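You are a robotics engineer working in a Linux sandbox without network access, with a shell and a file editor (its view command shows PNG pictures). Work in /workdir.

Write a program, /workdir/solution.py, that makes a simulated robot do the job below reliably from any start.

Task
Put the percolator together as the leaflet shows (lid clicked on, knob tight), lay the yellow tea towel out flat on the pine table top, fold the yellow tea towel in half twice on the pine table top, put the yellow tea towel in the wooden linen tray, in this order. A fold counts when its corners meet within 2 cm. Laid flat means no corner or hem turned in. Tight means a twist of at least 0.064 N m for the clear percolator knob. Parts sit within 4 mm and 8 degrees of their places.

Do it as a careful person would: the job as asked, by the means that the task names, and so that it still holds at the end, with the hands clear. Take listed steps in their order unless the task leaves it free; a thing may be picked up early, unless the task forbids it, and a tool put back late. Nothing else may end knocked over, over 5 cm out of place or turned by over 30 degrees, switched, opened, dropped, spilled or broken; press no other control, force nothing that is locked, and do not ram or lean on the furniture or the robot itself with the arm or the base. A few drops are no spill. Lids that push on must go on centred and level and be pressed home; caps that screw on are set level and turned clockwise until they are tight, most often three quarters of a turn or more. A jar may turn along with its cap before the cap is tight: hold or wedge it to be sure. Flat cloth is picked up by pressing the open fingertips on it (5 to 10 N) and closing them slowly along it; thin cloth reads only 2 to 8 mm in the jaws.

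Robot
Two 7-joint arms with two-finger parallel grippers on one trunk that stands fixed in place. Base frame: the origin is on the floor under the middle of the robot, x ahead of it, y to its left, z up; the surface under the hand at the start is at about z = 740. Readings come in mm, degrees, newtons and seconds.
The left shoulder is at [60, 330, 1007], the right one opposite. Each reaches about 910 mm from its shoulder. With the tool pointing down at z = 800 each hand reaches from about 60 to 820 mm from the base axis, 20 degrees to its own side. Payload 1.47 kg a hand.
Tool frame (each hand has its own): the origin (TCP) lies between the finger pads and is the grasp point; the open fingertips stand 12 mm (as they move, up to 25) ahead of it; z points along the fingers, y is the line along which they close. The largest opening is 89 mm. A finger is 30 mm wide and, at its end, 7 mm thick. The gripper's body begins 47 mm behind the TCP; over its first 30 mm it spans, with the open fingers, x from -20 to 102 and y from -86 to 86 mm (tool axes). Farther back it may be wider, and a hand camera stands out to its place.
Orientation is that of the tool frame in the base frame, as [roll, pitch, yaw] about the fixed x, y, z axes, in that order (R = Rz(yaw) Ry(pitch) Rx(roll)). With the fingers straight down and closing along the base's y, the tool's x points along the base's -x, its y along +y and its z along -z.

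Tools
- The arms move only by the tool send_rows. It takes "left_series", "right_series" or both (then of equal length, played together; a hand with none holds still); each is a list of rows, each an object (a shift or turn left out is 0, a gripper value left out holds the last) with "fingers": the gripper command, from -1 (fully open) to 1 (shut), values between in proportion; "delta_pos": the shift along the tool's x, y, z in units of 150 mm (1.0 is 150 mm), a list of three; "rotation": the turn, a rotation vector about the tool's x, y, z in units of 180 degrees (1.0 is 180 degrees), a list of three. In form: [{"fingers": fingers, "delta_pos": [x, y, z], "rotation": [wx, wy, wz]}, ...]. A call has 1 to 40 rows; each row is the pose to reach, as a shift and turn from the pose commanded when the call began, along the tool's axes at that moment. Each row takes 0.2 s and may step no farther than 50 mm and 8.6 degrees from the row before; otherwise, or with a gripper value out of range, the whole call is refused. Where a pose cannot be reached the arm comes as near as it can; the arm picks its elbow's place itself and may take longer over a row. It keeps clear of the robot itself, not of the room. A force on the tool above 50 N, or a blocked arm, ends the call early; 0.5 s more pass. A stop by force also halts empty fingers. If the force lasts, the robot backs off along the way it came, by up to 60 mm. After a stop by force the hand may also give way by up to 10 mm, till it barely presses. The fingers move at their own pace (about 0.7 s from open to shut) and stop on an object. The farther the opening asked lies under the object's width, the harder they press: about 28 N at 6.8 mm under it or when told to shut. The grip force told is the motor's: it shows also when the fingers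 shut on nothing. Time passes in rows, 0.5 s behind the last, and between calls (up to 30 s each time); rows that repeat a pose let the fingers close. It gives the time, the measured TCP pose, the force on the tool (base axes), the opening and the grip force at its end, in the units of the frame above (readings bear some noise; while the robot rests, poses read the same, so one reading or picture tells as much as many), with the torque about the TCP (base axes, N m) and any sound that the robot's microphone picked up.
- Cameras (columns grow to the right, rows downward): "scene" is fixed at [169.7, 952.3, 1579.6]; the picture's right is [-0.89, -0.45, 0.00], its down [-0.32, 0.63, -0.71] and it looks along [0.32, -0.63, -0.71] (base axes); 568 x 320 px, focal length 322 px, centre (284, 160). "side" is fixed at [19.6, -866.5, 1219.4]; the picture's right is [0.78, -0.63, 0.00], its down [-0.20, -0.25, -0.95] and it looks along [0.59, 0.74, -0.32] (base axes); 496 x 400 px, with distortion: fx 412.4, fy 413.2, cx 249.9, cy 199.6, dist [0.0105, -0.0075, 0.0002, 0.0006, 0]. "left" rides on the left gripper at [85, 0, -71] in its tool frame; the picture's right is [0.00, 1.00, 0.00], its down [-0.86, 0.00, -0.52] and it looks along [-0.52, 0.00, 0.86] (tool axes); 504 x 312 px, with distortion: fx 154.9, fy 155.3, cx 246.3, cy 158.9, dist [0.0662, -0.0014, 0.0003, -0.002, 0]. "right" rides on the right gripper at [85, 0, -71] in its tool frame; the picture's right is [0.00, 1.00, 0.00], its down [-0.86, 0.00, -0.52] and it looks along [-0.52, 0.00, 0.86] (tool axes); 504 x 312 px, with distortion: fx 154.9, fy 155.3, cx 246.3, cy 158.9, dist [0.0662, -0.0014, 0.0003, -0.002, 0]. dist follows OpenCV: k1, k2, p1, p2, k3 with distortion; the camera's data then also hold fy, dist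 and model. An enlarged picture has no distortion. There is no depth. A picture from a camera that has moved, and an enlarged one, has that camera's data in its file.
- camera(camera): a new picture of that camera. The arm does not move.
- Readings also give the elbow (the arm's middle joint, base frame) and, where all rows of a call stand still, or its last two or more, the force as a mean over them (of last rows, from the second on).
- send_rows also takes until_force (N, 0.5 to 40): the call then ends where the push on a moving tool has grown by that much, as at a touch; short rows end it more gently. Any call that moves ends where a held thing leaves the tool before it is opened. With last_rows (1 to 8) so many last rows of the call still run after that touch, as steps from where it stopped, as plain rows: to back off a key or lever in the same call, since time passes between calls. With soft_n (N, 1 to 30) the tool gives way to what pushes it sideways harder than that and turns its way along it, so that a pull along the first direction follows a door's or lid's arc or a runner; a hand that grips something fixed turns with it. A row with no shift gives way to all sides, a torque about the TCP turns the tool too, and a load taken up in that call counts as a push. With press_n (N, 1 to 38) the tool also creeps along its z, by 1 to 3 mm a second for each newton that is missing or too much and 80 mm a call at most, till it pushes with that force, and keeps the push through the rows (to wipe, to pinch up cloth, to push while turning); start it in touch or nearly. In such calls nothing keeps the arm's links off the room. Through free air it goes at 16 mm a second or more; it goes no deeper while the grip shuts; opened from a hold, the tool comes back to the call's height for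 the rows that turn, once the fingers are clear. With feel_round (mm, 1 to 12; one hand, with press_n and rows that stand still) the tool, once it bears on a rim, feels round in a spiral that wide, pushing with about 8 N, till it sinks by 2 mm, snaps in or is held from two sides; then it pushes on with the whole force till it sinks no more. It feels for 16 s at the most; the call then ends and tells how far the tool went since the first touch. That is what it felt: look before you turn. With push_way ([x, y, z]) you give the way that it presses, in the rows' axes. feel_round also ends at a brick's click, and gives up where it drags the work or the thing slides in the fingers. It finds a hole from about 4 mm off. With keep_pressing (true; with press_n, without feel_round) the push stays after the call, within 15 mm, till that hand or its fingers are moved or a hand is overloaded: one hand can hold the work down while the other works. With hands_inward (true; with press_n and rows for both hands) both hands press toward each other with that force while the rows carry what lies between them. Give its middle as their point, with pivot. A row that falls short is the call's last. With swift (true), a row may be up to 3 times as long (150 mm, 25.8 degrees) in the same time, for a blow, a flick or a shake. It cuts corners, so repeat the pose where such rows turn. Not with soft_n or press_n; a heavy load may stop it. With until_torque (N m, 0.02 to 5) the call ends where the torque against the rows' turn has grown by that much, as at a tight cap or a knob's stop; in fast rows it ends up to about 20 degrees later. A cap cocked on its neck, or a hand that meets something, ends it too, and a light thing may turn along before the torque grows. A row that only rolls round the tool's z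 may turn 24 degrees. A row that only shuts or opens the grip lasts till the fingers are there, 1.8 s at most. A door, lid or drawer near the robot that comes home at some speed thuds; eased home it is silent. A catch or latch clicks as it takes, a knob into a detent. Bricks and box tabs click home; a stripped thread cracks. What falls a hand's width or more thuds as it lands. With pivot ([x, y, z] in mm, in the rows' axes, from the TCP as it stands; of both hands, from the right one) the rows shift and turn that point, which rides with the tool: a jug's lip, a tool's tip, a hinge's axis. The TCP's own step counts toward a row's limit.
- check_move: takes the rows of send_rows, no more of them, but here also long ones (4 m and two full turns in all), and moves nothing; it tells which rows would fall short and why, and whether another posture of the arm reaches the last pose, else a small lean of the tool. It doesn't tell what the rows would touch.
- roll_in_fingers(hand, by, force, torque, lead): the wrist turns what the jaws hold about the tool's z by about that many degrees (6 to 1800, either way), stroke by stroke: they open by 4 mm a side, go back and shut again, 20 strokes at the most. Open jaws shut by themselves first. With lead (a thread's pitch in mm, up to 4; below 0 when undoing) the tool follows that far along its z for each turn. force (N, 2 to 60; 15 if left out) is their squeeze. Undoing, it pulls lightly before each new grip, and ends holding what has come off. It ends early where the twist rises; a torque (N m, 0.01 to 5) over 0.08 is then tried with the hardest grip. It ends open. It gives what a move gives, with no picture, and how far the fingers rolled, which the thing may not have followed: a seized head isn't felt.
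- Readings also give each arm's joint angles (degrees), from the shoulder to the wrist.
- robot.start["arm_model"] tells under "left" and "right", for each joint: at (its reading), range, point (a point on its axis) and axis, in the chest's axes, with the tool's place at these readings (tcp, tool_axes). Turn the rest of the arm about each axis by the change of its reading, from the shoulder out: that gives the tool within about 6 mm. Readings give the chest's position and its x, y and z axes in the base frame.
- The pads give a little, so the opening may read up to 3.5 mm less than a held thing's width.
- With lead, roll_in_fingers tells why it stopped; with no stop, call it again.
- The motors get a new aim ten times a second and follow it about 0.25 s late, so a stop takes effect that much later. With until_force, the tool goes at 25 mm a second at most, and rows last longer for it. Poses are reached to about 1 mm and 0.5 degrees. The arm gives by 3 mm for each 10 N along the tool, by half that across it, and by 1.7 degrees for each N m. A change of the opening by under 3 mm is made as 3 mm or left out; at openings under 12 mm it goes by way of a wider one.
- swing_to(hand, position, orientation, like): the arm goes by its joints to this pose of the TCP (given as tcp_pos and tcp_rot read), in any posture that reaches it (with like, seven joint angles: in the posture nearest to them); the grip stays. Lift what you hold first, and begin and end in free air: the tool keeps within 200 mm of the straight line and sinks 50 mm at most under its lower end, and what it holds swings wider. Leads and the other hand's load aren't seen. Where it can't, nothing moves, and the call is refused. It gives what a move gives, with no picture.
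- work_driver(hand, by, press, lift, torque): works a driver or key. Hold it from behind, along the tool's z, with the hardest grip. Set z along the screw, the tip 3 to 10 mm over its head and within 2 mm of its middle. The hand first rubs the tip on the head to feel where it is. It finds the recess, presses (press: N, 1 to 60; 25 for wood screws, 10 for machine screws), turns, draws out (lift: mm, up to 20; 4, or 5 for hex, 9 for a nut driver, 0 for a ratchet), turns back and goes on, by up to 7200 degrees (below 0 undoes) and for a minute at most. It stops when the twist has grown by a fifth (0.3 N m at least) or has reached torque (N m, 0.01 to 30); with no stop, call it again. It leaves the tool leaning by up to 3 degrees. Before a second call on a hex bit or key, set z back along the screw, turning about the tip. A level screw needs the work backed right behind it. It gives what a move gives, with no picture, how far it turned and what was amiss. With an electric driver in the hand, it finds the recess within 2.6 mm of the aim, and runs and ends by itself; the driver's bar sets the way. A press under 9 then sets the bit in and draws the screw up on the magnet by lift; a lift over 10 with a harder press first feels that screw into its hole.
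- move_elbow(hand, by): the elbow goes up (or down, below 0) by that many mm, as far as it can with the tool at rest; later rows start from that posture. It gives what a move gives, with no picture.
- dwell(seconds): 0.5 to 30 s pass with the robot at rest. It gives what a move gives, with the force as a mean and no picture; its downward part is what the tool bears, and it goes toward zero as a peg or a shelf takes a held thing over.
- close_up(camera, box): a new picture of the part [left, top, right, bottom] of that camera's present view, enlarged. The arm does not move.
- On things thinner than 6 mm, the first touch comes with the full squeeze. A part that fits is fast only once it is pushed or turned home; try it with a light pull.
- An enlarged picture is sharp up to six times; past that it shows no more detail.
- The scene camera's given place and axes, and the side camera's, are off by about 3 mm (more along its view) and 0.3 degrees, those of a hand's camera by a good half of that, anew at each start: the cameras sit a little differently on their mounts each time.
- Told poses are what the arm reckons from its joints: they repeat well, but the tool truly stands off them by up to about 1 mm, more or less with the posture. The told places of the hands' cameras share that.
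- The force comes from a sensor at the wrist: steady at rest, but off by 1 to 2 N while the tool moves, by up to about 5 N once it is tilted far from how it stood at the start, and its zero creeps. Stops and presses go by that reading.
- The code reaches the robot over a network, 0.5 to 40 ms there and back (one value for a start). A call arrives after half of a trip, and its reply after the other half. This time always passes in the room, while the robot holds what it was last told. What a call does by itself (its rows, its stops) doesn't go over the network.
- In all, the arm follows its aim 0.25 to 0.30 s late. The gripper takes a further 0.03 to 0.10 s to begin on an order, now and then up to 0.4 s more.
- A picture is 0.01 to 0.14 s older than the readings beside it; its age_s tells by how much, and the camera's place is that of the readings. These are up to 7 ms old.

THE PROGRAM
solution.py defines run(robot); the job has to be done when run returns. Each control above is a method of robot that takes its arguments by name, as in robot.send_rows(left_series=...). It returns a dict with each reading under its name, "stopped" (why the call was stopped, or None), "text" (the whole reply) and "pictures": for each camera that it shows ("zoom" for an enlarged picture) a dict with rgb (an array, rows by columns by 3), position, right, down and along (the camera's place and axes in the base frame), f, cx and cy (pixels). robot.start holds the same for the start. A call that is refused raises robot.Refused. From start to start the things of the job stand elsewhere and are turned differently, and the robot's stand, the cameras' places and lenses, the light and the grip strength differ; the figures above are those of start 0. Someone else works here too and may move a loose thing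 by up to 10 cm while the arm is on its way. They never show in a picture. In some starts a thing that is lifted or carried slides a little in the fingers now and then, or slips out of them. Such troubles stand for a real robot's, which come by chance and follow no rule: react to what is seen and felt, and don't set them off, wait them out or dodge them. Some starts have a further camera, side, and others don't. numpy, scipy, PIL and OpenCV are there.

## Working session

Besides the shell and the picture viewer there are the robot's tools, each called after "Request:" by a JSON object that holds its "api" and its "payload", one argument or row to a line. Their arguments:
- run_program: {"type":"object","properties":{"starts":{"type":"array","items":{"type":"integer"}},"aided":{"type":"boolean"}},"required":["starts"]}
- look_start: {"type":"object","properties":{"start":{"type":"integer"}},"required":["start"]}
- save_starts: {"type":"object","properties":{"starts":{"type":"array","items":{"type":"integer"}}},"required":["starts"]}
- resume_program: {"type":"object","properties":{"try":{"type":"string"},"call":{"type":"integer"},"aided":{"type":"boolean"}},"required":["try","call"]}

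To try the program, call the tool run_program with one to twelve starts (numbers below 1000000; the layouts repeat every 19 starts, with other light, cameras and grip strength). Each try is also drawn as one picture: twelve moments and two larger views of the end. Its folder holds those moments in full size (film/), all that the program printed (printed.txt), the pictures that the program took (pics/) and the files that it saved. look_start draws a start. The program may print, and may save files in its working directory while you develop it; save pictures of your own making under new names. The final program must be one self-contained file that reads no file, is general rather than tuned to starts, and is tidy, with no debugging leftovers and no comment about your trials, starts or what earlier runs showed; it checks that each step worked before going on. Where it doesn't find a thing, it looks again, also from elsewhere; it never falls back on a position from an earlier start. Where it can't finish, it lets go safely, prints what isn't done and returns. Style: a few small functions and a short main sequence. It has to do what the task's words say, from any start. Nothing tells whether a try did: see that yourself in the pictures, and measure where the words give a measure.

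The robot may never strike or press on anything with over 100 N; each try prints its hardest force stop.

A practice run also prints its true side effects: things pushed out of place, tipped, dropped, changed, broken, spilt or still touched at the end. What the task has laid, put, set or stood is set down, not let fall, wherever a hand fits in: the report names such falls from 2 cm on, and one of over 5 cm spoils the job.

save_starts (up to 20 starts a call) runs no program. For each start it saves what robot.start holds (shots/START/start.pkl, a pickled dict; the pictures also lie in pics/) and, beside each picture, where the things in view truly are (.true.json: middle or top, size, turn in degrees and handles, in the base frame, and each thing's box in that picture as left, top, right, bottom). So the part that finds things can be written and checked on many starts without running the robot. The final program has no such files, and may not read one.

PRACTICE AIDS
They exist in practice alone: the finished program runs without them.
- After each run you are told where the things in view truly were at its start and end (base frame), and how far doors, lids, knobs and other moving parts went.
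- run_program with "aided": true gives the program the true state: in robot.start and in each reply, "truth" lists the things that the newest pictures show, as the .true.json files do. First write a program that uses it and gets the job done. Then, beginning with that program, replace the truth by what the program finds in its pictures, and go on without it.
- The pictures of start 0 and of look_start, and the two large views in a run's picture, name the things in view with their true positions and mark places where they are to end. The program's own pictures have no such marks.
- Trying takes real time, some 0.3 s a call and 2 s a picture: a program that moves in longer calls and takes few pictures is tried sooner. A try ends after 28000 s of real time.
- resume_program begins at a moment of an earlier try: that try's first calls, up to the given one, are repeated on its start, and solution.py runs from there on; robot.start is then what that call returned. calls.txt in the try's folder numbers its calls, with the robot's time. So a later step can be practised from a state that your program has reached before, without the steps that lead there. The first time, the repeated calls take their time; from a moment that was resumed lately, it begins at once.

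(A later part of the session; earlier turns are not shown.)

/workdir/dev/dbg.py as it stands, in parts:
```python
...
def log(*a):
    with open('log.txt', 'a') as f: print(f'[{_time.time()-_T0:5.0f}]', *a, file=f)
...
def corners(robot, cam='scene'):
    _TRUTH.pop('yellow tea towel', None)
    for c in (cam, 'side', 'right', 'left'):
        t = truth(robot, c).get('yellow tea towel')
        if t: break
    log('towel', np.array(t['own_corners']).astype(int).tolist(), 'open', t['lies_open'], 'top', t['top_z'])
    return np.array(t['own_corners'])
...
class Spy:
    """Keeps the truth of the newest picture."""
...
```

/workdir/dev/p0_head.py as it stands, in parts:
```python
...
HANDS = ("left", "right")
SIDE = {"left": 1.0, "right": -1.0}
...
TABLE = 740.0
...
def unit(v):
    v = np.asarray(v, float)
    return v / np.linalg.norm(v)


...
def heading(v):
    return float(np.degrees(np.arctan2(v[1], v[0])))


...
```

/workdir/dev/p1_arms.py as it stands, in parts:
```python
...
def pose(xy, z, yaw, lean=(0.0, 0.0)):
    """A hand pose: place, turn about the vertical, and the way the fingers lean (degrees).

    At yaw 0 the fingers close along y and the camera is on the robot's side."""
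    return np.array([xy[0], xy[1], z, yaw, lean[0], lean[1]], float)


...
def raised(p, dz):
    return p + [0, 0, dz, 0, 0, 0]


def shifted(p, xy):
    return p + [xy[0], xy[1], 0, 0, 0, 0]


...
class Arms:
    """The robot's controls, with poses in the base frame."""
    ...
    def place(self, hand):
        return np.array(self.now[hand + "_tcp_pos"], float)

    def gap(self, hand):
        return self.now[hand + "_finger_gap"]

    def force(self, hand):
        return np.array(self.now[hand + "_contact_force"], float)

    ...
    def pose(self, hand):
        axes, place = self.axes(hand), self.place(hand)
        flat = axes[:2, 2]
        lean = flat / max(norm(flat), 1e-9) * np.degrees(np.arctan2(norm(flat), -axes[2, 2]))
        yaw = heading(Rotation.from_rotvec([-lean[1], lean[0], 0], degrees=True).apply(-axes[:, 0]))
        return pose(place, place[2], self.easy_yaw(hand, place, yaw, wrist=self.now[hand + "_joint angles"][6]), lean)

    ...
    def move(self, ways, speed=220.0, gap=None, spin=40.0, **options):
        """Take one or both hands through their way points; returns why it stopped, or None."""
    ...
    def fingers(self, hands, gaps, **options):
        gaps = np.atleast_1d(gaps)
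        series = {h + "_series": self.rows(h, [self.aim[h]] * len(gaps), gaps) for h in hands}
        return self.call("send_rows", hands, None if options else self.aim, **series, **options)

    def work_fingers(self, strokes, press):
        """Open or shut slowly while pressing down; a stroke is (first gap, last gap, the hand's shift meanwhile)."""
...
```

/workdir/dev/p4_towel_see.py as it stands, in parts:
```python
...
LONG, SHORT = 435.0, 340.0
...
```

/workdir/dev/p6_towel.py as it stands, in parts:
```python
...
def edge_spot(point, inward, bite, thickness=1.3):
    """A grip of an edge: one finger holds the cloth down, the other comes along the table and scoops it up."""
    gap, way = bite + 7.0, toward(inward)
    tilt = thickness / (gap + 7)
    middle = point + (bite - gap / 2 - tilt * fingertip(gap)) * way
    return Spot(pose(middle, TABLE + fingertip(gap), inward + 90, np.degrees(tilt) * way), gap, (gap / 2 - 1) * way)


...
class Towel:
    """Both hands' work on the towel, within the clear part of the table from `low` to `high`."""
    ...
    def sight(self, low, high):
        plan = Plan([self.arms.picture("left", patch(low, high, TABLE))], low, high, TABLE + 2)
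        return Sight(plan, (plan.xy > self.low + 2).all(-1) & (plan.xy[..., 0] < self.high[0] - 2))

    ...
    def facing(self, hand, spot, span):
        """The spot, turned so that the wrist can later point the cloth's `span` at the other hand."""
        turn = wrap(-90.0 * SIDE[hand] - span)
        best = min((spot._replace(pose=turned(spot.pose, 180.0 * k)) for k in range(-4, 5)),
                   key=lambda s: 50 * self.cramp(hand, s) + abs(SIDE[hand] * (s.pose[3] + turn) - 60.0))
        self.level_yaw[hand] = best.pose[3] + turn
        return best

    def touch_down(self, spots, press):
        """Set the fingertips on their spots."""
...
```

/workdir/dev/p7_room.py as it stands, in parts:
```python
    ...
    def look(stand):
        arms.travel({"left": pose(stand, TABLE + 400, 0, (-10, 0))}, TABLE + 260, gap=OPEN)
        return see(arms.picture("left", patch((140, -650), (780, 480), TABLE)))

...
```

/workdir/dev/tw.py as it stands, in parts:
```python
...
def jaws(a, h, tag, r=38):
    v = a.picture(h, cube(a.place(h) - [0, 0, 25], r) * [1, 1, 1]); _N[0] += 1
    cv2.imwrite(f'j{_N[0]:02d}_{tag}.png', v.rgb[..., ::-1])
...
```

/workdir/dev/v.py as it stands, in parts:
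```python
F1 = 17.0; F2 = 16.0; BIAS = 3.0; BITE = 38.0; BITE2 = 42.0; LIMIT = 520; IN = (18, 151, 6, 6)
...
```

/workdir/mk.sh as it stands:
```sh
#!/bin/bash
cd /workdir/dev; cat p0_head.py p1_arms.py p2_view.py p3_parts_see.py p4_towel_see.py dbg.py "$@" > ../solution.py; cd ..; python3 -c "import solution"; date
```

Request:
{"api": "run_program", "payload": {
  "starts": [0,1,2,5,6,13,14,16],
  "aided": true
}}

```text
start 0: the program ran to its end; ended at 356 s after 191 calls; force stops 0; side effects: none; picture: runs/047_start0/film.png
truly, at the start (base frame, mm): percolator pot middle [642.0, 453.0, 802.0], turned -110.0 degrees; pump stem middle [478.0, 328.0, 808.0], turned -87.0 degrees; grounds basket middle [470.0, 421.0, 764.0], turned -87.0 degrees; spreader plate middle [367.0, 337.0, 750.0], turned -87.0 degrees; percolator lid middle [365.0, 462.0, 756.0], turned -87.0 degrees; clear percolator knob middle [468.0, 510.0, 758.0], turned -87.0 degrees; yellow tea towel middle [495.0, 66.0, 764.0], its own corners [[411.0, -12.0, 741.0], [472.0, 118.0, 741.0], [432.0, 136.0, 741.0], [576.0, -43.0, 741.0]], 21% lying open; pine table top top [670.0, 98.0, 740.0], turned 90.0 degrees; linen box top [506.0, -154.0, 746.0], turned -92.0 degrees; wooden linen tray middle [506.0, -154.0, 762.0], turned -92.0 degrees; draining tray middle [415.0, 415.0, 746.0], turned -87.0 degrees; percolator leaflet middle [770.0, 98.0, 873.0], turned -90.0 degrees
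truly, at the end (base frame, mm): percolator pot middle [642.0, 453.0, 802.0], turned -110.0 degrees; pump stem middle [478.0, 328.0, 808.0], turned -87.0 degrees; grounds basket middle [470.0, 421.0, 764.0], turned -87.0 degrees; spreader plate middle [367.0, 337.0, 750.0], turned -87.0 degrees; percolator lid middle [365.0, 462.0, 756.0], turned -87.0 degrees; clear percolator knob middle [468.0, 510.0, 758.0], turned -87.0 degrees; yellow tea towel middle [517.0, -163.0, 752.0], its own corners [[587.0, -238.0, 763.0], [621.0, -235.0, 747.0], [619.0, -263.0, 747.0], [610.0, -251.0, 766.0]], 26% lying open; pine table top top [670.0, 98.0, 740.0], turned 90.0 degrees; linen box top [510.0, -156.0, 746.0], turned -93.0 degrees; draining tray middle [415.0, 415.0, 746.0], turned -87.0 degrees; ginger tin middle [435.0, -635.0, 778.0], turned -95.0 degrees; nutmeg tin middle [515.0, -635.0, 778.0], turned -84.0 degrees; paprika tin middle [440.0, -730.0, 778.0], turned -86.0 degrees

start 1: the program ran to its end; ended at 563 s after 288 calls; force stops 0; side effects: none; picture: runs/047_start1/film.png
truly, at the start (base frame, mm): percolator pot middle [595.0, 433.0, 802.0], turned -15.0 degrees; pump stem middle [396.0, 311.0, 808.0], turned -94.0 degrees; grounds basket middle [398.0, 404.0, 764.0], turned -94.0 degrees; spreader plate middle [287.0, 333.0, 750.0], turned -94.0 degrees; percolator lid middle [298.0, 458.0, 756.0], turned -94.0 degrees; clear percolator knob middle [407.0, 493.0, 758.0], turned -94.0 degrees; yellow tea towel middle [445.0, 68.0, 768.0], its own corners [[354.0, 23.0, 741.0], [444.0, 116.0, 741.0], [386.0, 158.0, 741.0], [504.0, -56.0, 741.0]], 21% lying open; linen box top [448.0, -256.0, 746.0], turned -82.0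 degrees; percolator leaflet middle [660.0, 111.0, 873.0], turned -95.0 degrees; draining tray middle [343.0, 405.0, 746.0], turned -94.0 degrees; wooden linen tray middle [448.0, -256.0, 762.0], turned -82.0 degrees
truly, at the end (base frame, mm): percolator pot middle [595.0, 433.0, 802.0], turned -15.0 degrees; pump stem middle [396.0, 311.0, 808.0], turned -94.0 degrees; grounds basket middle [398.0, 404.0, 764.0], turned -94.0 degrees; spreader plate middle [287.0, 333.0, 750.0], turned -94.0 degrees; percolator lid middle [298.0, 458.0, 756.0], turned -94.0 degrees; clear percolator knob middle [407.0, 493.0, 758.0], turned -94.0 degrees; yellow tea towel middle [433.0, 6.0, 747.0], its own corners [[453.0, -142.0, 741.0], [518.0, 196.0, 764.0], [257.0, 184.0, 741.0], [418.0, -150.0, 749.0]], 61% lying open; pine table top top [620.0, 98.0, 740.0], turned 90.0 degrees; linen box top [463.0, -260.0, 746.0], turned -84.0 degrees; draining tray middle [343.0, 405.0, 746.0], turned -94.0 degrees; ginger tin middle [385.0, -635.0, 778.0], turned -95.0 degrees; nutmeg tin middle [465.0, -635.0, 778.0], turned -84.0 degrees; wooden linen tray middle [463.0, -260.0, 762.0], turned -84.0 degrees; moving label middle [605.0, -615.0, 815.0], turned -90.0 degrees; paprika tin middle [390.0, -730.0, 778.0], turned -86.0 degrees; oregano tin middle [470.0, -730.0, 778.0], turned -93.0 degrees

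start 2: the program ran to its end; ended at 472 s after 251 calls; force stops 0; side effects: none; picture: runs/047_start2/film.png
truly, at the start (base frame, mm): percolator pot middle [570.0, 303.0, 802.0], turned 85.0 degrees; pump stem middle [438.0, 140.0, 808.0], turned -85.0 degrees; grounds basket middle [427.0, 232.0, 764.0], turned -85.0 degrees; spreader plate middle [327.0, 146.0, 750.0], turned -85.0 degrees; percolator lid middle [321.0, 271.0, 756.0], turned -85.0 degrees; clear percolator knob middle [423.0, 321.0, 758.0], turned -85.0 degrees; yellow tea towel middle [436.0, -98.0, 770.0], its own corners [[349.0, -153.0, 741.0], [428.0, -42.0, 741.0], [373.0, -4.0, 741.0], [545.0, -186.0, 781.0]], 19% lying open; pine table top top [620.0, -52.0, 740.0], turned 90.0 degrees; linen box top [427.0, -305.0, 746.0], turned -66.0 degrees; draining tray middle [373.0, 225.0, 746.0], turned -85.0 degrees; wooden linen tray middle [427.0, -305.0, 762.0], turned -66.0 degrees
truly, at the end (base frame, mm): percolator pot middle [570.0, 303.0, 802.0], turned 85.0 degrees; pump stem middle [438.0, 140.0, 808.0], turned -85.0 degrees; grounds basket middle [427.0, 232.0, 764.0], turned -85.0 degrees; spreader plate middle [327.0, 146.0, 750.0], turned -85.0 degrees; percolator lid middle [321.0, 271.0, 756.0], turned -85.0 degrees; clear percolator knob middle [423.0, 321.0, 758.0], turned -85.0 degrees; yellow tea towel middle [418.0, -305.0, 753.0], its own corners [[544.0, -344.0, 747.0], [373.0, -239.0, 758.0], [543.0, -369.0, 753.0], [537.0, -342.0, 755.0]], 26% lying open; pine table top top [620.0, -52.0, 740.0], turned 90.0 degrees; linen box top [435.0, -306.0, 746.0], turned -68.0 degrees; wooden linen tray middle [435.0, -306.0, 762.0],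 turned -68.0 degrees; draining tray middle [373.0, 225.0, 746.0], turned -85.0 degrees; swivel spout middle [650.0, 505.0, 792.0], turned -90.0 degrees; nylon bearing ring middle [555.0, 605.0, 744.0], turned -90.0 degrees

start 5: the program ran to its end; ended at 614 s after 335 calls; force stops 0; side effects: none; picture: runs/047_start5/film.png
truly, at the start (base frame, mm): percolator pot middle [557.0, 432.0, 802.0], turned 156.0 degrees; pump stem middle [402.0, 332.0, 808.0], turned -88.0 degrees; grounds basket middle [396.0, 425.0, 764.0], turned -88.0 degrees; spreader plate middle [291.0, 343.0, 750.0], turned -88.0 degrees; percolator lid middle [291.0, 468.0, 756.0], turned -88.0 degrees; clear percolator knob middle [395.0, 514.0, 758.0], turned -88.0 degrees; yellow tea towel middle [452.0, 87.0, 769.0], its own corners [[370.0, 15.0, 741.0], [440.0, 128.0, 741.0], [395.0, 168.0, 741.0], [536.0, 1.0, 741.0]], 19% lying open; pine table top top [620.0, 98.0, 740.0], turned 90.0 degrees; linen box top [436.0, -236.0, 746.0], turned -94.0 degrees; percolator leaflet middle [714.0, 105.0, 873.0], turned -89.0 degrees; draining tray middle [341.0, 420.0, 746.0], turned -88.0 degrees; wooden linen tray middle [436.0, -236.0, 762.0], turned -94.0 degrees; swivel spout middle [650.0, 655.0, 792.0], turned -90.0 degrees
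truly, at the end (base frame, mm): percolator pot middle [557.0, 432.0, 802.0], turned 156.0 degrees; pump stem middle [402.0, 332.0, 808.0], turned -88.0 degrees; grounds basket middle [396.0, 425.0, 764.0], turned -88.0 degrees; spreader plate middle [291.0, 343.0, 750.0], turned -88.0 degrees; percolator lid middle [291.0, 468.0, 756.0], turned -88.0 degrees; clear percolator knob middle [395.0, 514.0, 758.0], turned -88.0 degrees; yellow tea towel middle [485.0, 17.0, 746.0], its own corners [[571.0, 268.0, 741.0], [340.0, -46.0, 756.0], [603.0, -110.0, 741.0], [309.0, 79.0, 741.0]], 50% lying open; pine table top top [620.0, 98.0, 740.0], turned 90.0 degrees; linen box top [440.0, -235.0, 746.0], turned -94.0 degrees; draining tray middle [341.0, 420.0, 746.0], turned -88.0 degrees; ginger tin middle [385.0, -635.0, 778.0], turned -95.0 degrees; nutmeg tin middle [465.0, -635.0, 778.0], turned -84.0 degrees; wooden linen tray middle [440.0, -235.0, 762.0], turned -94.0 degrees; moving label middle [605.0, -615.0, 815.0], turned -90.0 degrees; paprika tin middle [390.0, -730.0, 778.0], turned -86.0 degrees; oregano tin middle [470.0, -730.0, 778.0], turned -93.0 degrees

start 6: the program ran to its end; ended at 424 s after 226 calls; force stops 0; side effects: none; picture: runs/047_start6/film.png
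truly, at the start (base frame, mm): percolator pot middle [581.0, 331.0, 802.0], turned 137.0 degrees; pump stem middle [401.0, 176.0, 808.0], turned -89.0 degrees; grounds basket middle [397.0, 269.0, 764.0], turned -89.0 degrees; spreader plate middle [291.0, 190.0, 750.0], turned -89.0 degrees; percolator lid middle [294.0, 315.0, 756.0], turned -89.0 degrees; clear percolator knob middle [400.0, 358.0, 758.0], turned -89.0 degrees; yellow tea towel middle [452.0, -98.0, 767.0], its own corners [[369.0, -162.0, 741.0], [423.0, -44.0, 741.0], [389.0, -29.0, 741.0], [539.0, -188.0, 741.0]], 20% lying open; pine table top top [620.0, -52.0, 740.0], turned 90.0 degrees; linen box top [396.0, -347.0, 746.0], turned -86.0 degrees; draining tray middle [343.0, 265.0, 746.0], turned -89.0 degrees; percolator leaflet middle [687.0, -55.0, 873.0], turned -92.0 degrees; wooden linen tray middle [396.0, -347.0, 762.0], turned -86.0 degrees
truly, at the end (base frame, mm): percolator pot middle [581.0, 331.0, 802.0], turned 137.0 degrees; pump stem middle [401.0, 176.0, 808.0], turned -89.0 degrees; grounds basket middle [397.0, 269.0, 764.0], turned -89.0 degrees; spreader plate middle [291.0, 190.0, 750.0], turned -89.0 degrees; percolator lid middle [294.0, 315.0, 756.0], turned -89.0 degrees; clear percolator knob middle [400.0, 358.0, 758.0], turned -89.0 degrees; yellow tea towel middle [406.0, -346.0, 758.0], its own corners [[495.0, -260.0, 747.0], [493.0, -408.0, 764.0], [528.0, -394.0, 757.0], [509.0, -395.0, 749.0]], 21% lying open; pine table top top [620.0, -52.0, 740.0], turned 90.0 degrees; linen box top [400.0, -346.0, 746.0], turned -86.0 degrees; wooden linen tray middle [400.0, -346.0, 762.0], turned -86.0 degrees; draining tray middle [343.0, 265.0, 746.0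], turned -89.0 degrees; swivel spout middle [650.0, 505.0, 792.0], turned -90.0 degrees; nylon bearing ring middle [555.0, 605.0, 744.0], turned -90.0 degrees

start 13: the program ran to its end; ended at 553 s after 329 calls; force stops 0; side effects: none; picture: runs/047_start13/film.png
truly, at the start (base frame, mm): percolator pot middle [539.0, 284.0, 802.0], turned 103.0 degrees; pump stem middle [396.0, 270.0, 808.0], turned -95.0 degrees; grounds basket middle [401.0, 363.0, 764.0], turned -95.0 degrees; spreader plate middle [288.0, 294.0, 750.0], turned -95.0 degrees; percolator lid middle [302.0, 418.0, 756.0], turned -95.0 degrees; clear percolator knob middle [412.0, 451.0, 758.0], turned -95.0 degrees; yellow tea towel middle [446.0, 49.0, 768.0], its own corners [[354.0, -13.0, 741.0], [435.0, 108.0, 741.0], [387.0, 149.0, 741.0], [505.0, -71.0, 741.0]], 21% lying open; pine table top top [620.0, 48.0, 740.0], turned 90.0 degrees; linen box top [421.0, -290.0, 746.0], turned -97.0 degrees; wooden linen tray middle [421.0, -290.0, 762.0], turned -97.0 degrees; percolator leaflet middle [720.0, 48.0, 873.0], turned -90.0 degrees; draining tray middle [346.0, 364.0, 746.0], turned -95.0 degrees
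truly, at the end (base frame, mm): percolator pot middle [539.0, 284.0, 802.0], turned 103.0 degrees; pump stem middle [396.0, 270.0, 808.0], turned -95.0 degrees; grounds basket middle [401.0, 363.0, 764.0], turned -95.0 degrees; spreader plate middle [288.0, 294.0, 750.0], turned -95.0 degrees; percolator lid middle [302.0, 418.0, 756.0], turned -95.0 degrees; clear percolator knob middle [412.0, 451.0, 758.0], turned -95.0 degrees; yellow tea towel middle [462.0, -89.0, 747.0], its own corners [[614.0, -222.0, 751.0], [638.0, 71.0, 750.0], [306.0, 97.0, 741.0], [302.0, -165.0, 741.0]], 63% lying open; pine table top top [620.0, 48.0, 740.0], turned 90.0 degrees; linen box top [426.0, -294.0, 746.0], turned -97.0 degrees; draining tray middle [346.0, 364.0, 746.0], turned -95.0 degrees; wooden linen tray middle [426.0, -294.0, 762.0], turned -97.0 degrees; ginger tin middle [385.0, -703.0, 778.0], turned -95.0 degrees; nutmeg tin middle [465.0, -685.0, 778.0], turned -84.0 degrees; moving label middle [605.0, -665.0, 815.0], turned -90.0 degrees

start 14: the program ran to its end; ended at 603 s after 308 calls; force stops 0; side effects: none; picture: runs/047_start14/film.png
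truly, at the start (base frame, mm): percolator pot middle [592.0, 458.0, 802.0], turned -95.0 degrees; pump stem middle [425.0, 320.0, 808.0], turned -97.0 degrees; grounds basket middle [433.0, 412.0, 764.0], turned -97.0 degrees; spreader plate middle [318.0, 348.0, 750.0], turned -97.0 degrees; percolator lid middle [336.0, 471.0, 756.0], turned -97.0 degrees; clear percolator knob middle [447.0, 500.0, 758.0], turned -97.0 degrees; yellow tea towel middle [423.0, 42.0, 767.0], its own corners [[333.0, -22.0, 741.0], [399.0, 74.0, 741.0], [370.0, 124.0, 741.0], [503.0, -60.0, 741.0]], 20% lying open; pine table top top [620.0, 98.0, 740.0], turned 90.0 degrees; linen box top [430.0, -255.0, 746.0], turned -97.0 degrees; percolator leaflet middle [670.0, 143.0, 873.0], turned -80.0 degrees; wooden linen tray middle [430.0, -255.0, 762.0], turned -97.0 degrees; draining tray middle [378.0, 416.0, 746.0], turned -97.0 degrees
truly, at the end (base frame, mm): percolator pot middle [592.0, 458.0, 802.0], turned -95.0 degrees; pump stem middle [425.0, 320.0, 808.0], turned -97.0 degrees; grounds basket middle [433.0, 412.0, 764.0], turned -97.0 degrees; spreader plate middle [318.0, 348.0, 750.0], turned -97.0 degrees; percolator lid middle [336.0, 471.0, 756.0], turned -97.0 degrees; clear percolator knob middle [447.0, 500.0, 758.0], turned -97.0 degrees; yellow tea towel middle [472.0, -5.0, 748.0], its own corners [[268.0, 81.0, 756.0], [478.0, -144.0, 772.0], [418.0, -138.0, 743.0], [535.0, 204.0, 743.0]], 43% lying open; pine table top top [620.0, 98.0, 740.0], turned 90.0 degrees; linen box top [430.0, -253.0, 746.0], turned -97.0 degrees; draining tray middle [378.0, 416.0, 746.0], turned -97.0 degrees; ginger tin middle [385.0, -635.0, 778.0], turned -95.0 degrees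; nutmeg tin middle [465.0, -635.0, 778.0], turned -84.0 degrees; wooden linen tray middle [430.0, -253.0, 762.0], turned -97.0 degrees; moving label middle [605.0, -615.0, 815.0], turned -90.0 degrees; paprika tin middle [390.0, -730.0, 778.0], turned -86.0 degrees; oregano tin middle [470.0, -730.0, 778.0], turned -93.0 degrees

start 16: the program ran to its end; ended at 434 s after 226 calls; force stops 0; side effects: none; picture: runs/047_start16/film.png
truly, at the start (base frame, mm): percolator pot middle [595.0, 311.0, 802.0], turned -80.0 degrees; pump stem middle [407.0, 248.0, 808.0], turned -87.0 degrees; grounds basket middle [400.0, 340.0, 764.0], turned -87.0 degrees; spreader plate middle [297.0, 257.0, 750.0], turned -87.0 degrees; percolator lid middle [295.0, 382.0, 756.0], turned -87.0 degrees; clear percolator knob middle [398.0, 429.0, 758.0], turned -87.0 degrees; yellow tea towel middle [385.0, -25.0, 768.0], its own corners [[306.0, -89.0, 741.0], [376.0, 28.0, 741.0], [331.0, 61.0, 741.0], [475.0, -124.0, 741.0]], 21% lying open; pine table top top [620.0, -2.0, 740.0], turned 90.0 degrees; linen box top [416.0, -283.0, 746.0], turned -116.0 degrees; draining tray middle [345.0, 335.0, 746.0], turned -87.0 degrees; wooden linen tray middle [416.0, -283.0, 762.0], turned -116.0 degrees; percolator leaflet middle [720.0, -2.0, 873.0], turned -90.0 degrees
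truly, at the end (base frame, mm): percolator pot middle [595.0, 311.0, 802.0], turned -80.0 degrees; pump stem middle [407.0, 248.0, 808.0], turned -87.0 degrees; grounds basket middle [400.0, 340.0, 764.0], turned -87.0 degrees; spreader plate middle [297.0, 257.0, 750.0], turned -87.0 degrees; percolator lid middle [295.0, 382.0, 756.0], turned -87.0 degrees; clear percolator knob middle [398.0, 429.0, 758.0], turned -87.0 degrees; yellow tea towel middle [404.0, -272.0, 753.0], its own corners [[483.0, -381.0, 749.0], [387.0, -304.0, 750.0], [490.0, -372.0, 756.0], [481.0, -377.0, 759.0]], 24% lying open; pine table top top [620.0, -2.0, 740.0], turned 90.0 degrees; linen box top [422.0, -283.0, 746.0], turned -116.0 degrees; draining tray middle [345.0, 335.0, 746.0], turned -87.0 degrees; wooden linen tray middle [422.0, -283.0, 762.0], turned -116.0 degrees; ginger tin middle [385.0, -735.0, 778.0], turned -95.0 degrees; nutmeg tin middle [465.0, -735.0, 778.0], turned -84.0 degrees; swivel spout middle [650.0, 555.0, 792.0], turned -90.0 degrees
```

```bash
cd /workdir; ./ev.py 047 190 | sed 's/TRAY[^A-Z|]*//g'
```

```text
== 0 ROOM -1 -9 276 ZONE [264. -314. 676. 276.] [0 -1 1] 76 |1  0.216 r4.9 |2  0.416 TRAIL 296 1 l2.8 W411/2.8/4.5 |3  0.529 [1.11 0.74 -0.24] HEM 11 [45 0 45 0] l4.5 r2.4 W402/2.1/2.4 |4  0.995 [1.16 0.76] <0 [4 0 -6 -7] 1 9 8> FOLD1 l2.8 r2.1 {2:36} |5  0.489 [1.03] <3 [-5 -17 10 -0] 5 3 5> FOLD2 l3.5 r6.6 |6  0.211 {4:34 z27} |7  0.245 <3 [6 -16 1 -11] 3 4 4> AWAY r8.4 {4:53 z39} DONE 328 
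== 1 ROOM 268 ZONE [216. -322. 606. 268.] [-2. 0 0] 97 |1  0.22 r12.7 |2  0.369 TRAIL 391 0 l4.4 W468/4.4/12.7 |3  0.504 [0.94 0.82 0.77] HEM 04 [46 0 45 0] l6.0 r2.3 W375/1.6/2.3 |4  0.95 [1.15 0.98] <0 [10. 2 -46 -3. ] 9 13 12> HEM 15 [45 0 45 0] l3.6 r2.3 W412/2.3/2.3 |5  1.009 [1.17 1.14] <0 [7 -6 0 1] 2 6 6> FOLD1 l5.2 r2.1 |6  0.432 [0.94] r5.2 |7  0.271 TRAIL 264 0 TROUBLE trails too short |8  0.268 r3.1 |9  0.258 TRAIL 295 0 l2.9 W448/2.9/2.9 |10  0.494 [-0.09 -0.22 -0.24] r3.9 |11  0.375 TRAIL 278 0 l2.3 W400/2.3/3.1 |12  0.715 [1.08 0.56] 
== 13 ROOM 1 -7 224 ZONE [216. -414. 644. 129] [-1 -0 -0] 102 |1  0.219 r2.7 |2  0.266 TRAIL 248 0 TROUBLE trails too short |3  0.268 r2.3 |4  0.396 TRAIL 337 0 l1.9 W501/1.9/2.7 |5  0.559 [1.04 0.73] HEM 14 [46 0 45 0] l10.6 r2.3 W411/10.6/2.3 |6  1.015 [1.14] <0 [2 2 1 2] 5 6 5> FOLD1 TROUBLE something is in the way of the fingers |7  1.016 [1.15] <0 [2 2 1 2] 5 5 6> FOLD1 TROUBLE something is in the way of the fingers |8  1.016 [1.15] <0 [2 2 1 2] 5 6 5> FOLD1 TROUBLE something is in the way of the fingers |9  1.015 [1.14] <0 [2 3 1 1] 5 5 5> FOLD1 TROUBLE something is in the way of the fingers |10  1.015 [1.15] <0 [1 2 1 1] 5 5 5> FOLD1 TROUBLE something is in the way of the fingers |11  1.016 [1.15] <0 [2 2 1 2] 5 5 5> FOLD1 TROUBLE something is in the way of the fingers |12  1.016 [1.15] <0 [2 2 1 2] 5 5 5> FOLD1 TROUBLE something is in the way of the fingers |13  1.015 [1.14] 
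== 14 ROOM -1 -5 276 ZONE [214. -314. 607. 276.] [-0 -1 0] 99 |1  0.21 r4.0 |2  0.404 TRAIL 358 -0 l8.0 W430/6.8/3.2 |3  0.492 [0.89 0.8 0.73] HEM 09 [61 0 45 0] l13.6 r2.4 W368/8.0/2.4 |4  0.798 [1.08] HEM 18 [45 0 45 0] l2.8 r2.4 W362/2.8/2.4 |5  0.919 [1.1 1.04] <0 [-30 -1 -40 -2] 2 6 4> HEM 1 [45 0 45 0] l6.0 r2.4 W384/3.6/2.4 |6  0.895 [1.03 0.96] <0 [-48 0 -37 -5] 2 11 6> HEM 13 [45 0 45 0] l2.0 r4.8 W360/2.0/2.4 |7  0.962 [1.15 1.11] <0 [-24 -0 -3 -3] 5 10 14> HEM 15 [45 0 45 0] l5.2 r10.4 W408/2.4/2.4 |8  0.998 [1.17] <0 [6 -2 1 -6] 3 7 6> FOLD1 l6.0 r2.4 {2:13} |9  0.506 [1.01] <3 [3. -10 7 0] 4 6 3> FOLD2 l2.0 r5.2 |10  0.195 SHORT ['l' [236 -187 828] [233 -186 849 -5 5 0] 'r' [385 -201 835] [386 -201 850 -185 -5 0]] ['ow 7: the arm would meet the other arm; short by 8  |11  0.264 <3 [-1 22 -5 -8] 18 15 18> r10.0 |12  0.364 TRAIL 270 0 l6.0 W400/2.8/4.4 |13  0.467 [0.34 -0.14 -0.72] 
== 16 ROOM -1 -9 198 ZONE [214. -414 642. 175] [-0 1 0] 103 |1  0.213 r4.8 |2  0.479 TRAIL 365 0 l4.4 W479/2.3/4.4 |3  0.554 [1.05 0.41] HEM 15 [46 0 45 0] l3.2 r2.3 W408/3.7/2.3 |4  0.897 [1.15 0.75] <0 [3 -33 -14 -40] 6 28 8> HEM 15 [45 0 45 0] l2.3 r2.3 W416/2.3/2.3 |5  1.016 [1.12 1.06] <0 [5. -3 4 2] 1 7 4> FOLD1 l5.3 r2.3 {2:15} |6  0.514 [1.14 1.04] <3 [10 -7 7 -1] 3 8 3> FOLD2 l2.1 r3.2 |7  0.207 |8  0.261 <3 [-2 -3 -0 8] 11 7 7> AWAY r14.7 DONE 405 
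== 2 ROOM -1 -5 86 ZONE [214. -504. 644. 86.] [1 -1 -1] 104 |1  0.212 r5.1 |2  0.381 TRAIL 394 -0 l4.0 W476/4.0/2.5 |3  0.485 [0.94 0.88 0.63] HEM 04 [46 0 45 0] l2.9 r2.5 W360/2.5/2.5 |4  0.535 [-0.62 -0.71] r0.0 ! not in the hand |5  0.838 [1.0 0.94] HEM 1 [45 0 45 0] l12.0 r2.5 W360/12.0/2.5 |6  0.999 [1.15 1.14] <0 [2. -5 3. -0] 2 9 7> FOLD1 l2.5 r4.0 {2:15} |7  0.501 [1.16 1.12] <3 [-3 -4 7 -4] 2 5 6> FOLD2 l2.9 r6.5 |8  0.174 |9  0.258 <3 [-0 -3. 6 -4] 4 7 10> AWAY r11.6 DONE 440 
== 5 ROOM 1 -9 280 ZONE [216. -310. 644. 280.] [-0 0 -0] 95 |1  0.193 r4.0 |2  0.482 TRAIL 362 0 l2.5 W481/2.5/4.0 |3  0.534 [1.05 0.68] HEM 15 [46 0 45 0] l2.5 r4.4 W396/2.5/2.5 |4  0.883 [1.14] <0 [6 -36 -10 -44] 12 15 13> HEM 14 [45 0 45 0] l4.0 r3.2 W409/2.5/3.2 |5  1.002 [1.17 1.11] <0 [2 -3 -1 -0] 1 5 6> FOLD1 l5.1 r2.9 {2:12} |6  0.503 [1.16 1.15] <3 [0 -4 8 -6] 3 2 2> FOLD2 l3.6 r6.5 |7  0.204 {4:28 z23} |8  0.264 <3 [24 -2 -9. -2] 11 5 6> r6.5 TROUBLE the grip of is too slight {4:37 z19} |9  0.266 r9.7 |10  0.256 TRAIL 203 0 TROUBLE trails too short |11  0.214 r8.0 |12  0.118 TRAIL 119 0 TROUBLE trails too short |13  0.131 r3.6 |14  0.396 TRAIL 386 0 l2.5 W500/2.5/2.9 |15  0.565 [0.91 0.88 0.71] 
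== 6 ROOM -1 -5 132 ZONE [214. -458. 632. 132.] [-2. -0 1] 101 |1  0.204 r4.4 |2  0.444 TRAIL 340 0 l2.0 W455/2.0/3.6 |3  0.562 [1.02 0.6 0.48] HEM 12 [55 0 45 0] l3.6 r2.9 W417/3.6/2.9 |4  0.883 [1.14 0.97] HEM 14 [45 0 45 0] l2.3 r2.3 W418/2.3/2.3 |5  1.015 [1.18 1.14] <0 [2 0. 4. 0] 1 5 9> FOLD1 l6.8 r2.3 {2:16} |6  0.512 [1.15 1.12] <3 [2 -4 8 -0. ] 7 8 2> FOLD2 l4.0 r6.0 |7  0.181 {4:20 z25} |8  0.263 <3 [4 -2 2 -0] 8 4 3> AWAY r12.7 DONE 396 
```

View /workdir/m0.png

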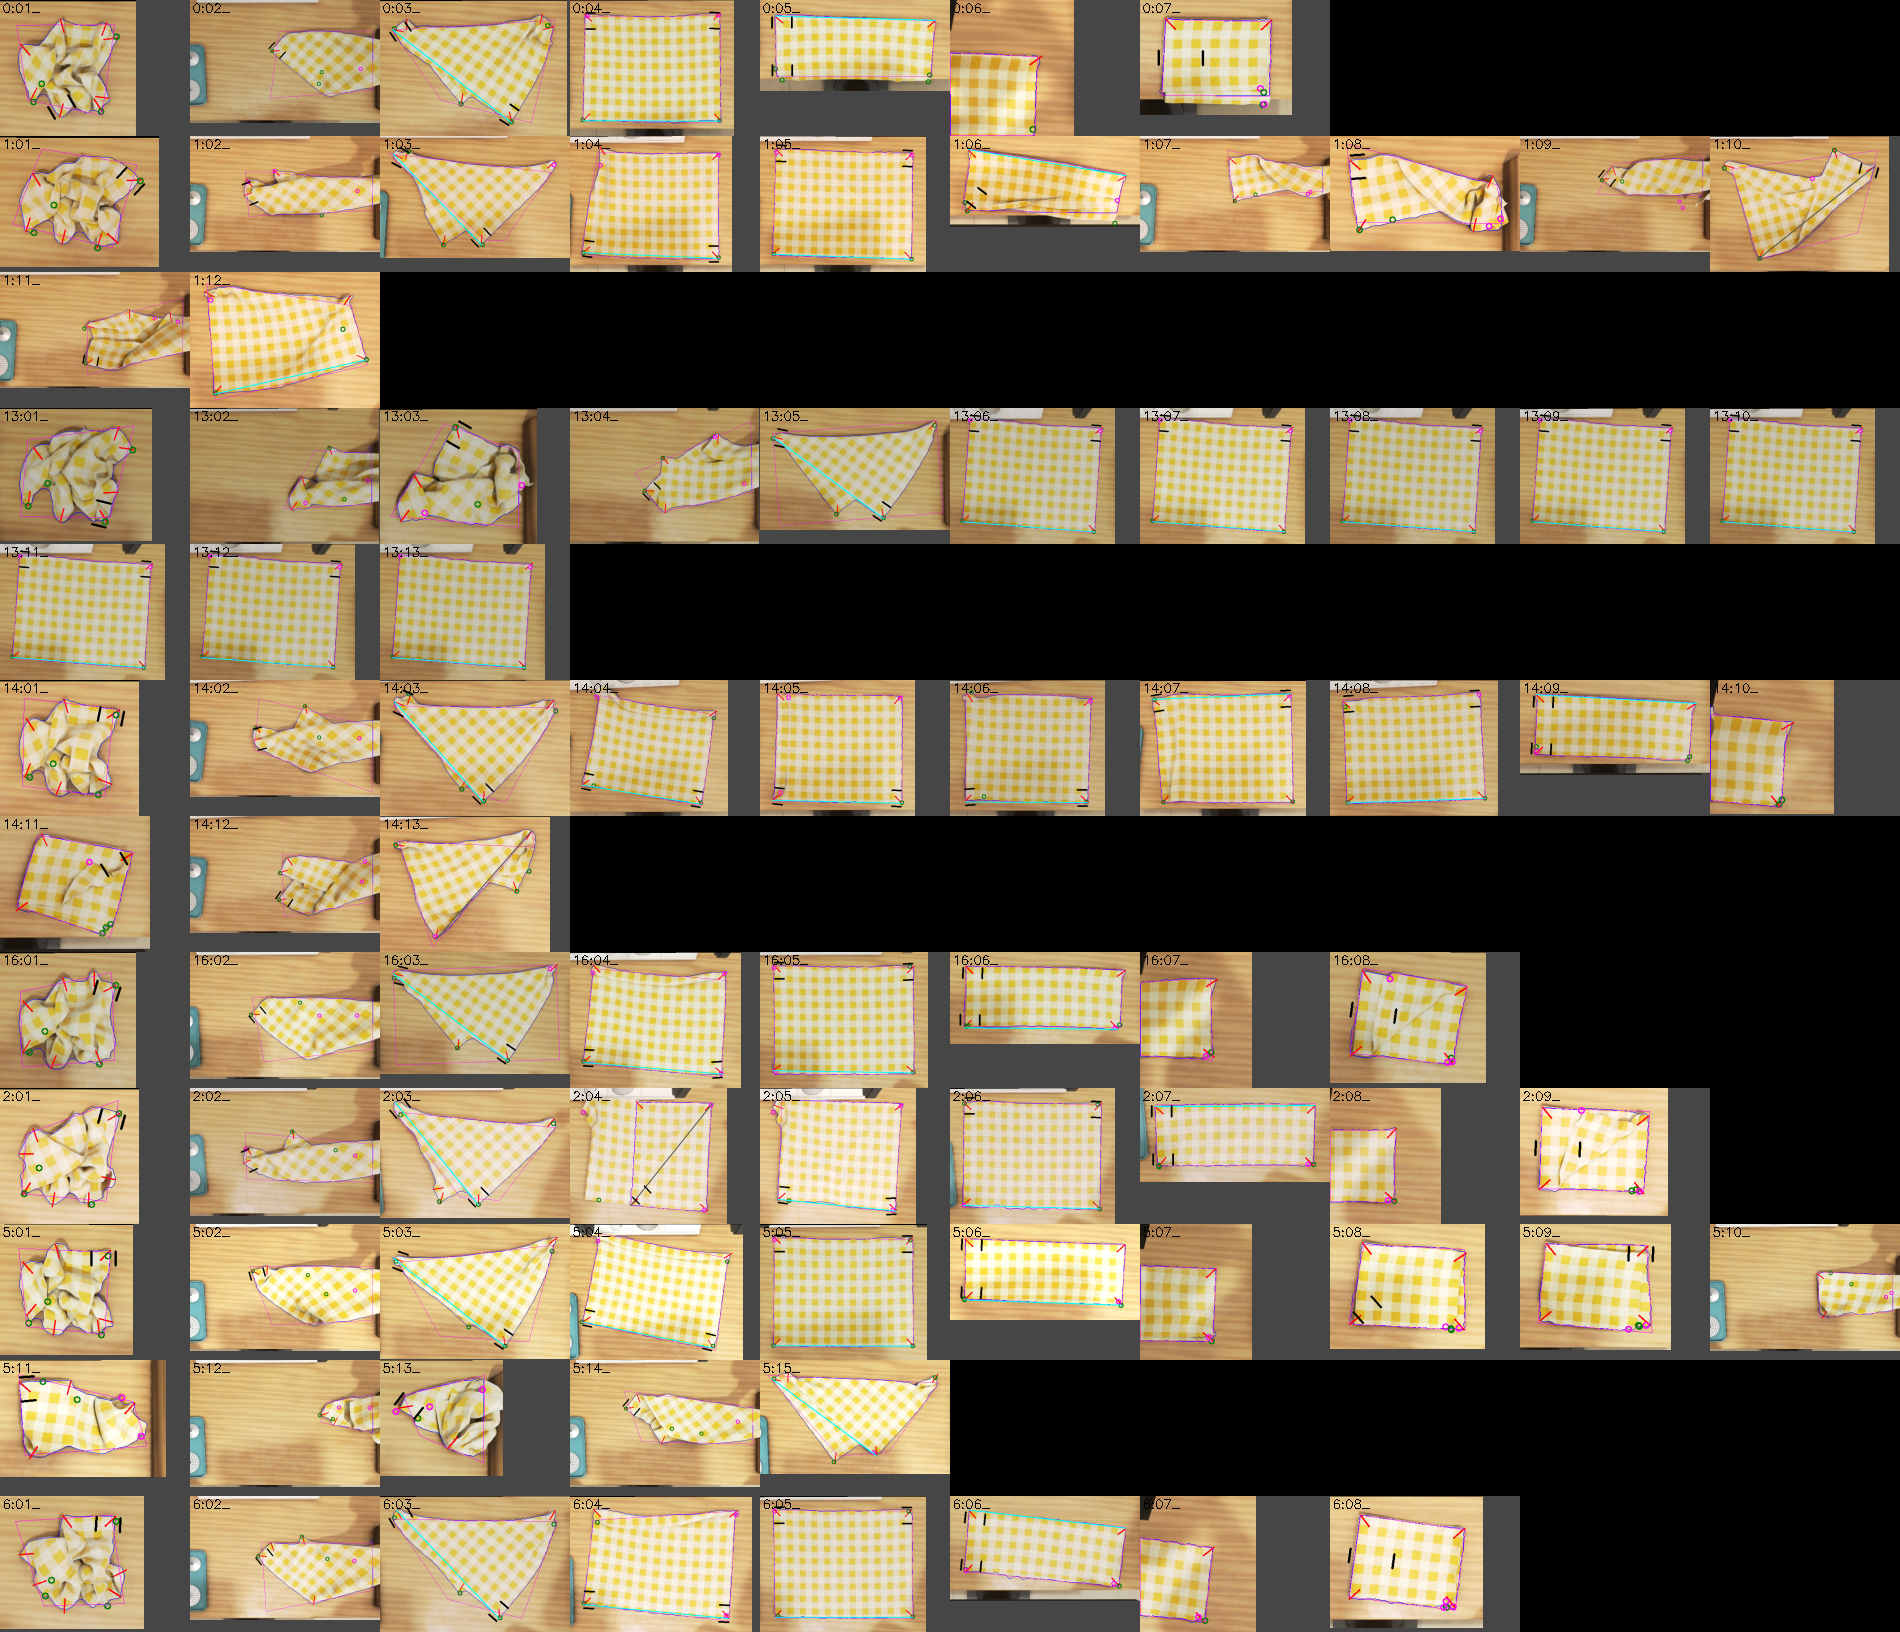

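```bash
cd /workdir; for s in 0 1 2 5 6 14 16; do echo == $s; grep -A14 -B4 FOLD1 runs/047_start$s/log.txt | grep -E "true|FOLD|AWAY" | cut -c9-110 | sed 's/open.*//; s/, /,/g'; done
```

```text
== 0
   true [[290,230,741],[288,-206,741],[623,-202,750],[620,215,751]] 
FOLD1
   true [[290,227,741],[273,-202,741],[254,-198,732],[259,208,741]] 
FOLD2
   true [[287,23,904],[277,-202,741],[253,-198,735],[258,14,906]] 
   true [[284,-221,762],[276,-228,741],[250,-226,735],[251,-229,752]] 
AWAY
== 1
   true [[231,-219,741],[247,220,741],[570,210,754],[562,-220,753]] 
FOLD1
   true [[190,-215,720],[249,212,741],[225,205,741],[255,-222,749]] 
   true [[386,-7,741],[418,-273,885],[410,-264,922],[409,-80,741]] 
   true [[386,-8,741],[410,-315,763],[394,-290,764],[408,-80,741]] 
   true [[384,-235,838],[455,-33,742],[460,39,741],[363,-247,794]] 
== 2
   true [[270,-372,741],[283,61,749],[607,59,741],[604,-366,744]] 
FOLD1
   true [[262,-373,741],[259,55,743],[256,54,747],[263,-358,753]] 
FOLD2
   true [[267,-177,741],[423,40,812],[258,24,908],[269,-162,754]] 
   true [[265,-178,741],[432,-63,750],[262,-185,762],[263,-169,747]] 
AWAY
== 5
   true [[272,-209,741],[273,227,741],[604,224,753],[603,-201,746]] 
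FOLD1
   true [[258,-210,741],[276,225,741],[274,224,745],[268,-203,760]] 
FOLD2
   true [[259,-190,741],[273,28,908],[269,29,908],[268,-183,760]] 
   true [[254,-198,741],[260,-186,764],[257,-214,757],[256,-197,745]] 
== 6
   true [[261,-363,741],[263,65,741],[595,75,750],[595,-350,741]] 
FOLD1
   true [[223,-364,741],[269,68,741],[267,67,750],[230,-349,755]] 
FOLD2
   true [[239,-172,741],[267,26,910],[263,27,909],[247,-157,755]] 
   true [[237,-174,741],[250,-173,766],[238,-188,755],[237,-168,750]] 
AWAY
== 14
   true [[266,-234,741],[253,203,741],[557,211,741],[596,-215,750]] 
FOLD1
   true [[231,-238,741],[259,197,741],[246,196,756],[220,-232,742]] 
FOLD2
   true [[243,-172,741],[363,56,863],[248,30,919],[233,-166,742]] 
   true [[233,-187,741],[378,-150,749],[240,-197,742],[220,-179,743]] 
== 16
   true [[272,-315,747],[272,119,749],[601,123,750],[605,-304,745]] 
FOLD1
   true [[268,-323,746],[266,108,742],[264,113,744],[260,-310,755]] 
FOLD2
   true [[296,-178,746],[397,89,777],[266,38,919],[288,-166,755]] 
   true [[290,-179,744],[457,-50,760],[283,-181,753],[281,-171,750]] 
AWAY
```

```bash
cd /workdir; cat >> dev/tw.py <<'E'
def probe(a, tag, *hands, r=45):
    for c in ('scene', 'side', 'right', 'left'):
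        try: a.robot.camera(camera=c)
        except Exception: continue
        t = [t for t in a.robot.seen if t['name'] == 'yellow tea towel']
        if t: break
    log('P', tag.ljust(7), ' '.join(','.join(str(int(k)) for k in p).ljust(13) for p in t[0]['own_corners']) if t else '', '|', *[f"{h[0]} {','.join(str(int(k)) for k in a.place(h))} g{a.gap(h):.1f} F{a.force(h)[2]:.0f} T{a.now[h + '_ft_torque'][0]:.2f},{a.now[h + '_ft_torque'][1]:.2f}" for h in hands])
    for h in hands: jaws(a, h, tag + '_' + h[0], r)
E
cat > bl.sh <<'E'
#!/bin/bash
# bl.sh cols width : log + montage of the newest run
d=$(ls -d runs/* | tail -1); grep -vE "^\[ *[0-9]+\] (shut|   box|   true|LOOK|   seen)" $d/log.txt | cut -c9-170; ls $d/j*.png >/dev/null 2>&1 && python3 dev/mont.py m0.png ${1:-6} ${2:-260} $d/j*.png
E
chmod +x bl.sh; cat dev/mont.py; for s in 6 5 16 2; do grep -E "FOLD|AWAY|ZONE" -A1 runs/047_start$s/log.txt | grep -E "ZONE|shut" | cut -c1-70; done; sed -n '125,150p' runs/047_start6/calls.txt | cut -c1-100
```

```text
import sys,glob
from PIL import Image,ImageDraw
# usage: mont.py out cols width files...
out,cols,w=sys.argv[1],int(sys.argv[2]),int(sys.argv[3]); fs=sys.argv[4:]
ims=[]
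for f in fs:
    im=Image.open(f).convert('RGB'); im=im.resize((w,int(im.height*w/im.width)),Image.LANCZOS)
    ImageDraw.Draw(im).text((3,3),f.split('/')[1][:14]+' '+f.split('/')[-1] if f.count('/')>1 else f.split('/')[-1],fill=(255,0,255)); ims.append(im)
rows=[ims[i:i+cols] for i in range(0,len(ims),cols)]
W=Image.new('RGB',(w*cols,sum(max(i.height for i in r) for r in rows))); y=0
for r in rows:
    for k,i in enumerate(r): W.paste(i,(k*w,y))
    y+=max(i.height for i in r)
W.save(out)
[   86] ZONE [ 214. -458.  632.  132.] [-2.  -0.8  1.8] 101.9
[  438] shut t 284.6 l [563.7  59.4 766.5  90.3  -1.3  -0.3] F [ 2.5 -
[  503] shut t 323.5 l [280.1  28.8 768.3  -5.9   6.2  -1.9] F [0.3 1.
[  646] shut t 370.8 r [ 335.9  -59.   767.9 -187.1   -0.3   -3.1] F [
[   77] ZONE [ 216. -310.  644.  280.] [-0.6  0.1 -0.7] 95.8
[  426] shut t 282.9 l [574.4 208.1 766.4  90.1  -0.9  -0.1] F [ 1.5 -
[  489] shut t 320.5 l [294.6 182.  768.3  -2.4   6.   -1.4] F [1.1 2.
[   83] ZONE [ 214.  -414.4  642.   175.6] [-0.3  1.7  0.9] 103.6
[  433] shut t 292.2 l [573.2 104.9 766.7  90.8  -1.2  -0.3] F [ 2.3 -
[  494] shut t 331.2 l [284.5  77.1 768.8  -0.6   6.2  -1.5] F [-0.5  
[  615] shut t 379.3 r [ 380.9  -57.6  768.4 -188.1   -0.2   -3. ] F [
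[   88] ZONE [ 214. -504.  644.   86.] [ 1.2 -1.5 -1.8] 104.0
[  491] shut t 326.8 l [581.2  42.6 766.2  89.1  -1.   -0.3] F [-0.5  
[  569] shut t 365.6 l [277.7  18.2 767.9   0.5   5.8  -1.4] F [0.5 1.
[  678] shut t 413.7 r [ 351.7  -54.9  768.9 -182.     0.    -2.5] F [
125 231.3 s send_rows
126 232.4 s send_rows
127 233.5 s send_rows
128 236.1 s send_rows
129 237.4 s send_rows
130 240.5 s send_rows
131 241.6 s send_rows
132 243.0 s send_rows
133 246.1 s send_rows
134 249.9 s send_rows
135 257.0 s send_rows
136 257.9 s send_rows
137 260.2 s send_rows
138 264.2 s send_rows
139 265.0 s swing_to
140 266.0 s swing_to
141 269.5 s send_rows
142 269.5 s camera
143 269.5 s close_up
144 269.8 s camera
145 269.9 s close_up
146 274.2 s send_rows
147 275.4 s send_rows
148 276.5 s send_rows
149 277.6 s send_rows
150 280.1 s send_rows
```

```bash
cd /workdir; cat > dev/e23.py <<'E'
BITE = 38.0; F1 = 17.0
def fold1(self, sight):
    a = self.arms
    near_left, near_right, far_right, far_left = sight.corners; log('corners', sight.corners.ravel())
    across = unit(far_right - far_left)
    starts = {"left": far_left + 17 * across, "right": far_right - 17 * across}
    ends = {"left": near_left + 17 * across, "right": near_right - 17 * across}
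    way = unit(near_left + near_right - far_left - far_right)
    spots = {h: self.facing(h, edge_spot(starts[h], heading(way), BITE), -90 * SIDE[h]) for h in HANDS}
    self.touch_down(spots, 7); probe(a, 'down', *HANDS)
    a.work_fingers({h: (s.gap, 0.0, s.shift) for h, s in spots.items()}, 7); probe(a, 'shut', *HANDS)
    def at(hand, run, height, lean):
        place = starts[hand] + run / SHORT * (ends[hand] - starts[hand])
        return pose(place - 25 * np.radians(lean) * way, TABLE + 25 + height, spots[hand].pose[3], lean * way)
    for k, st in enumerate(((BITE + 34, 36, 0), (SHORT / 2, SHORT / 2 - BITE - 5, 0), (SHORT - BITE - 31, 38, 15), (SHORT - BITE + F1, 9, 15))):
        a.move({h: at(h, *st) for h in HANDS}, speed=80); probe(a, f'st{k}', *(HANDS if k in (0, 3) else ()))
    a.fingers(HANDS, 21.0); probe(a, 'open', *HANDS)
    a.move({h: shifted(a.aim[h], 42 * way) for h in HANDS}, speed=80); probe(a, 'stroke', *HANDS)
    a.move({h: raised(a.aim[h], 70) for h in HANDS}, speed=80); probe(a, 'up')
def run(robot):
    a = Arms(Spy(robot)); a.camera_shift['left'] = np.array([-2., -0.8, 1.8]); tw = Towel(a, (214, -458), (632, 132))
    fold1(tw, tw.look())
E
./mk.sh p6_towel.py p7_room.py tw.py e23.py
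```

```text
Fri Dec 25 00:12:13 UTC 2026
```

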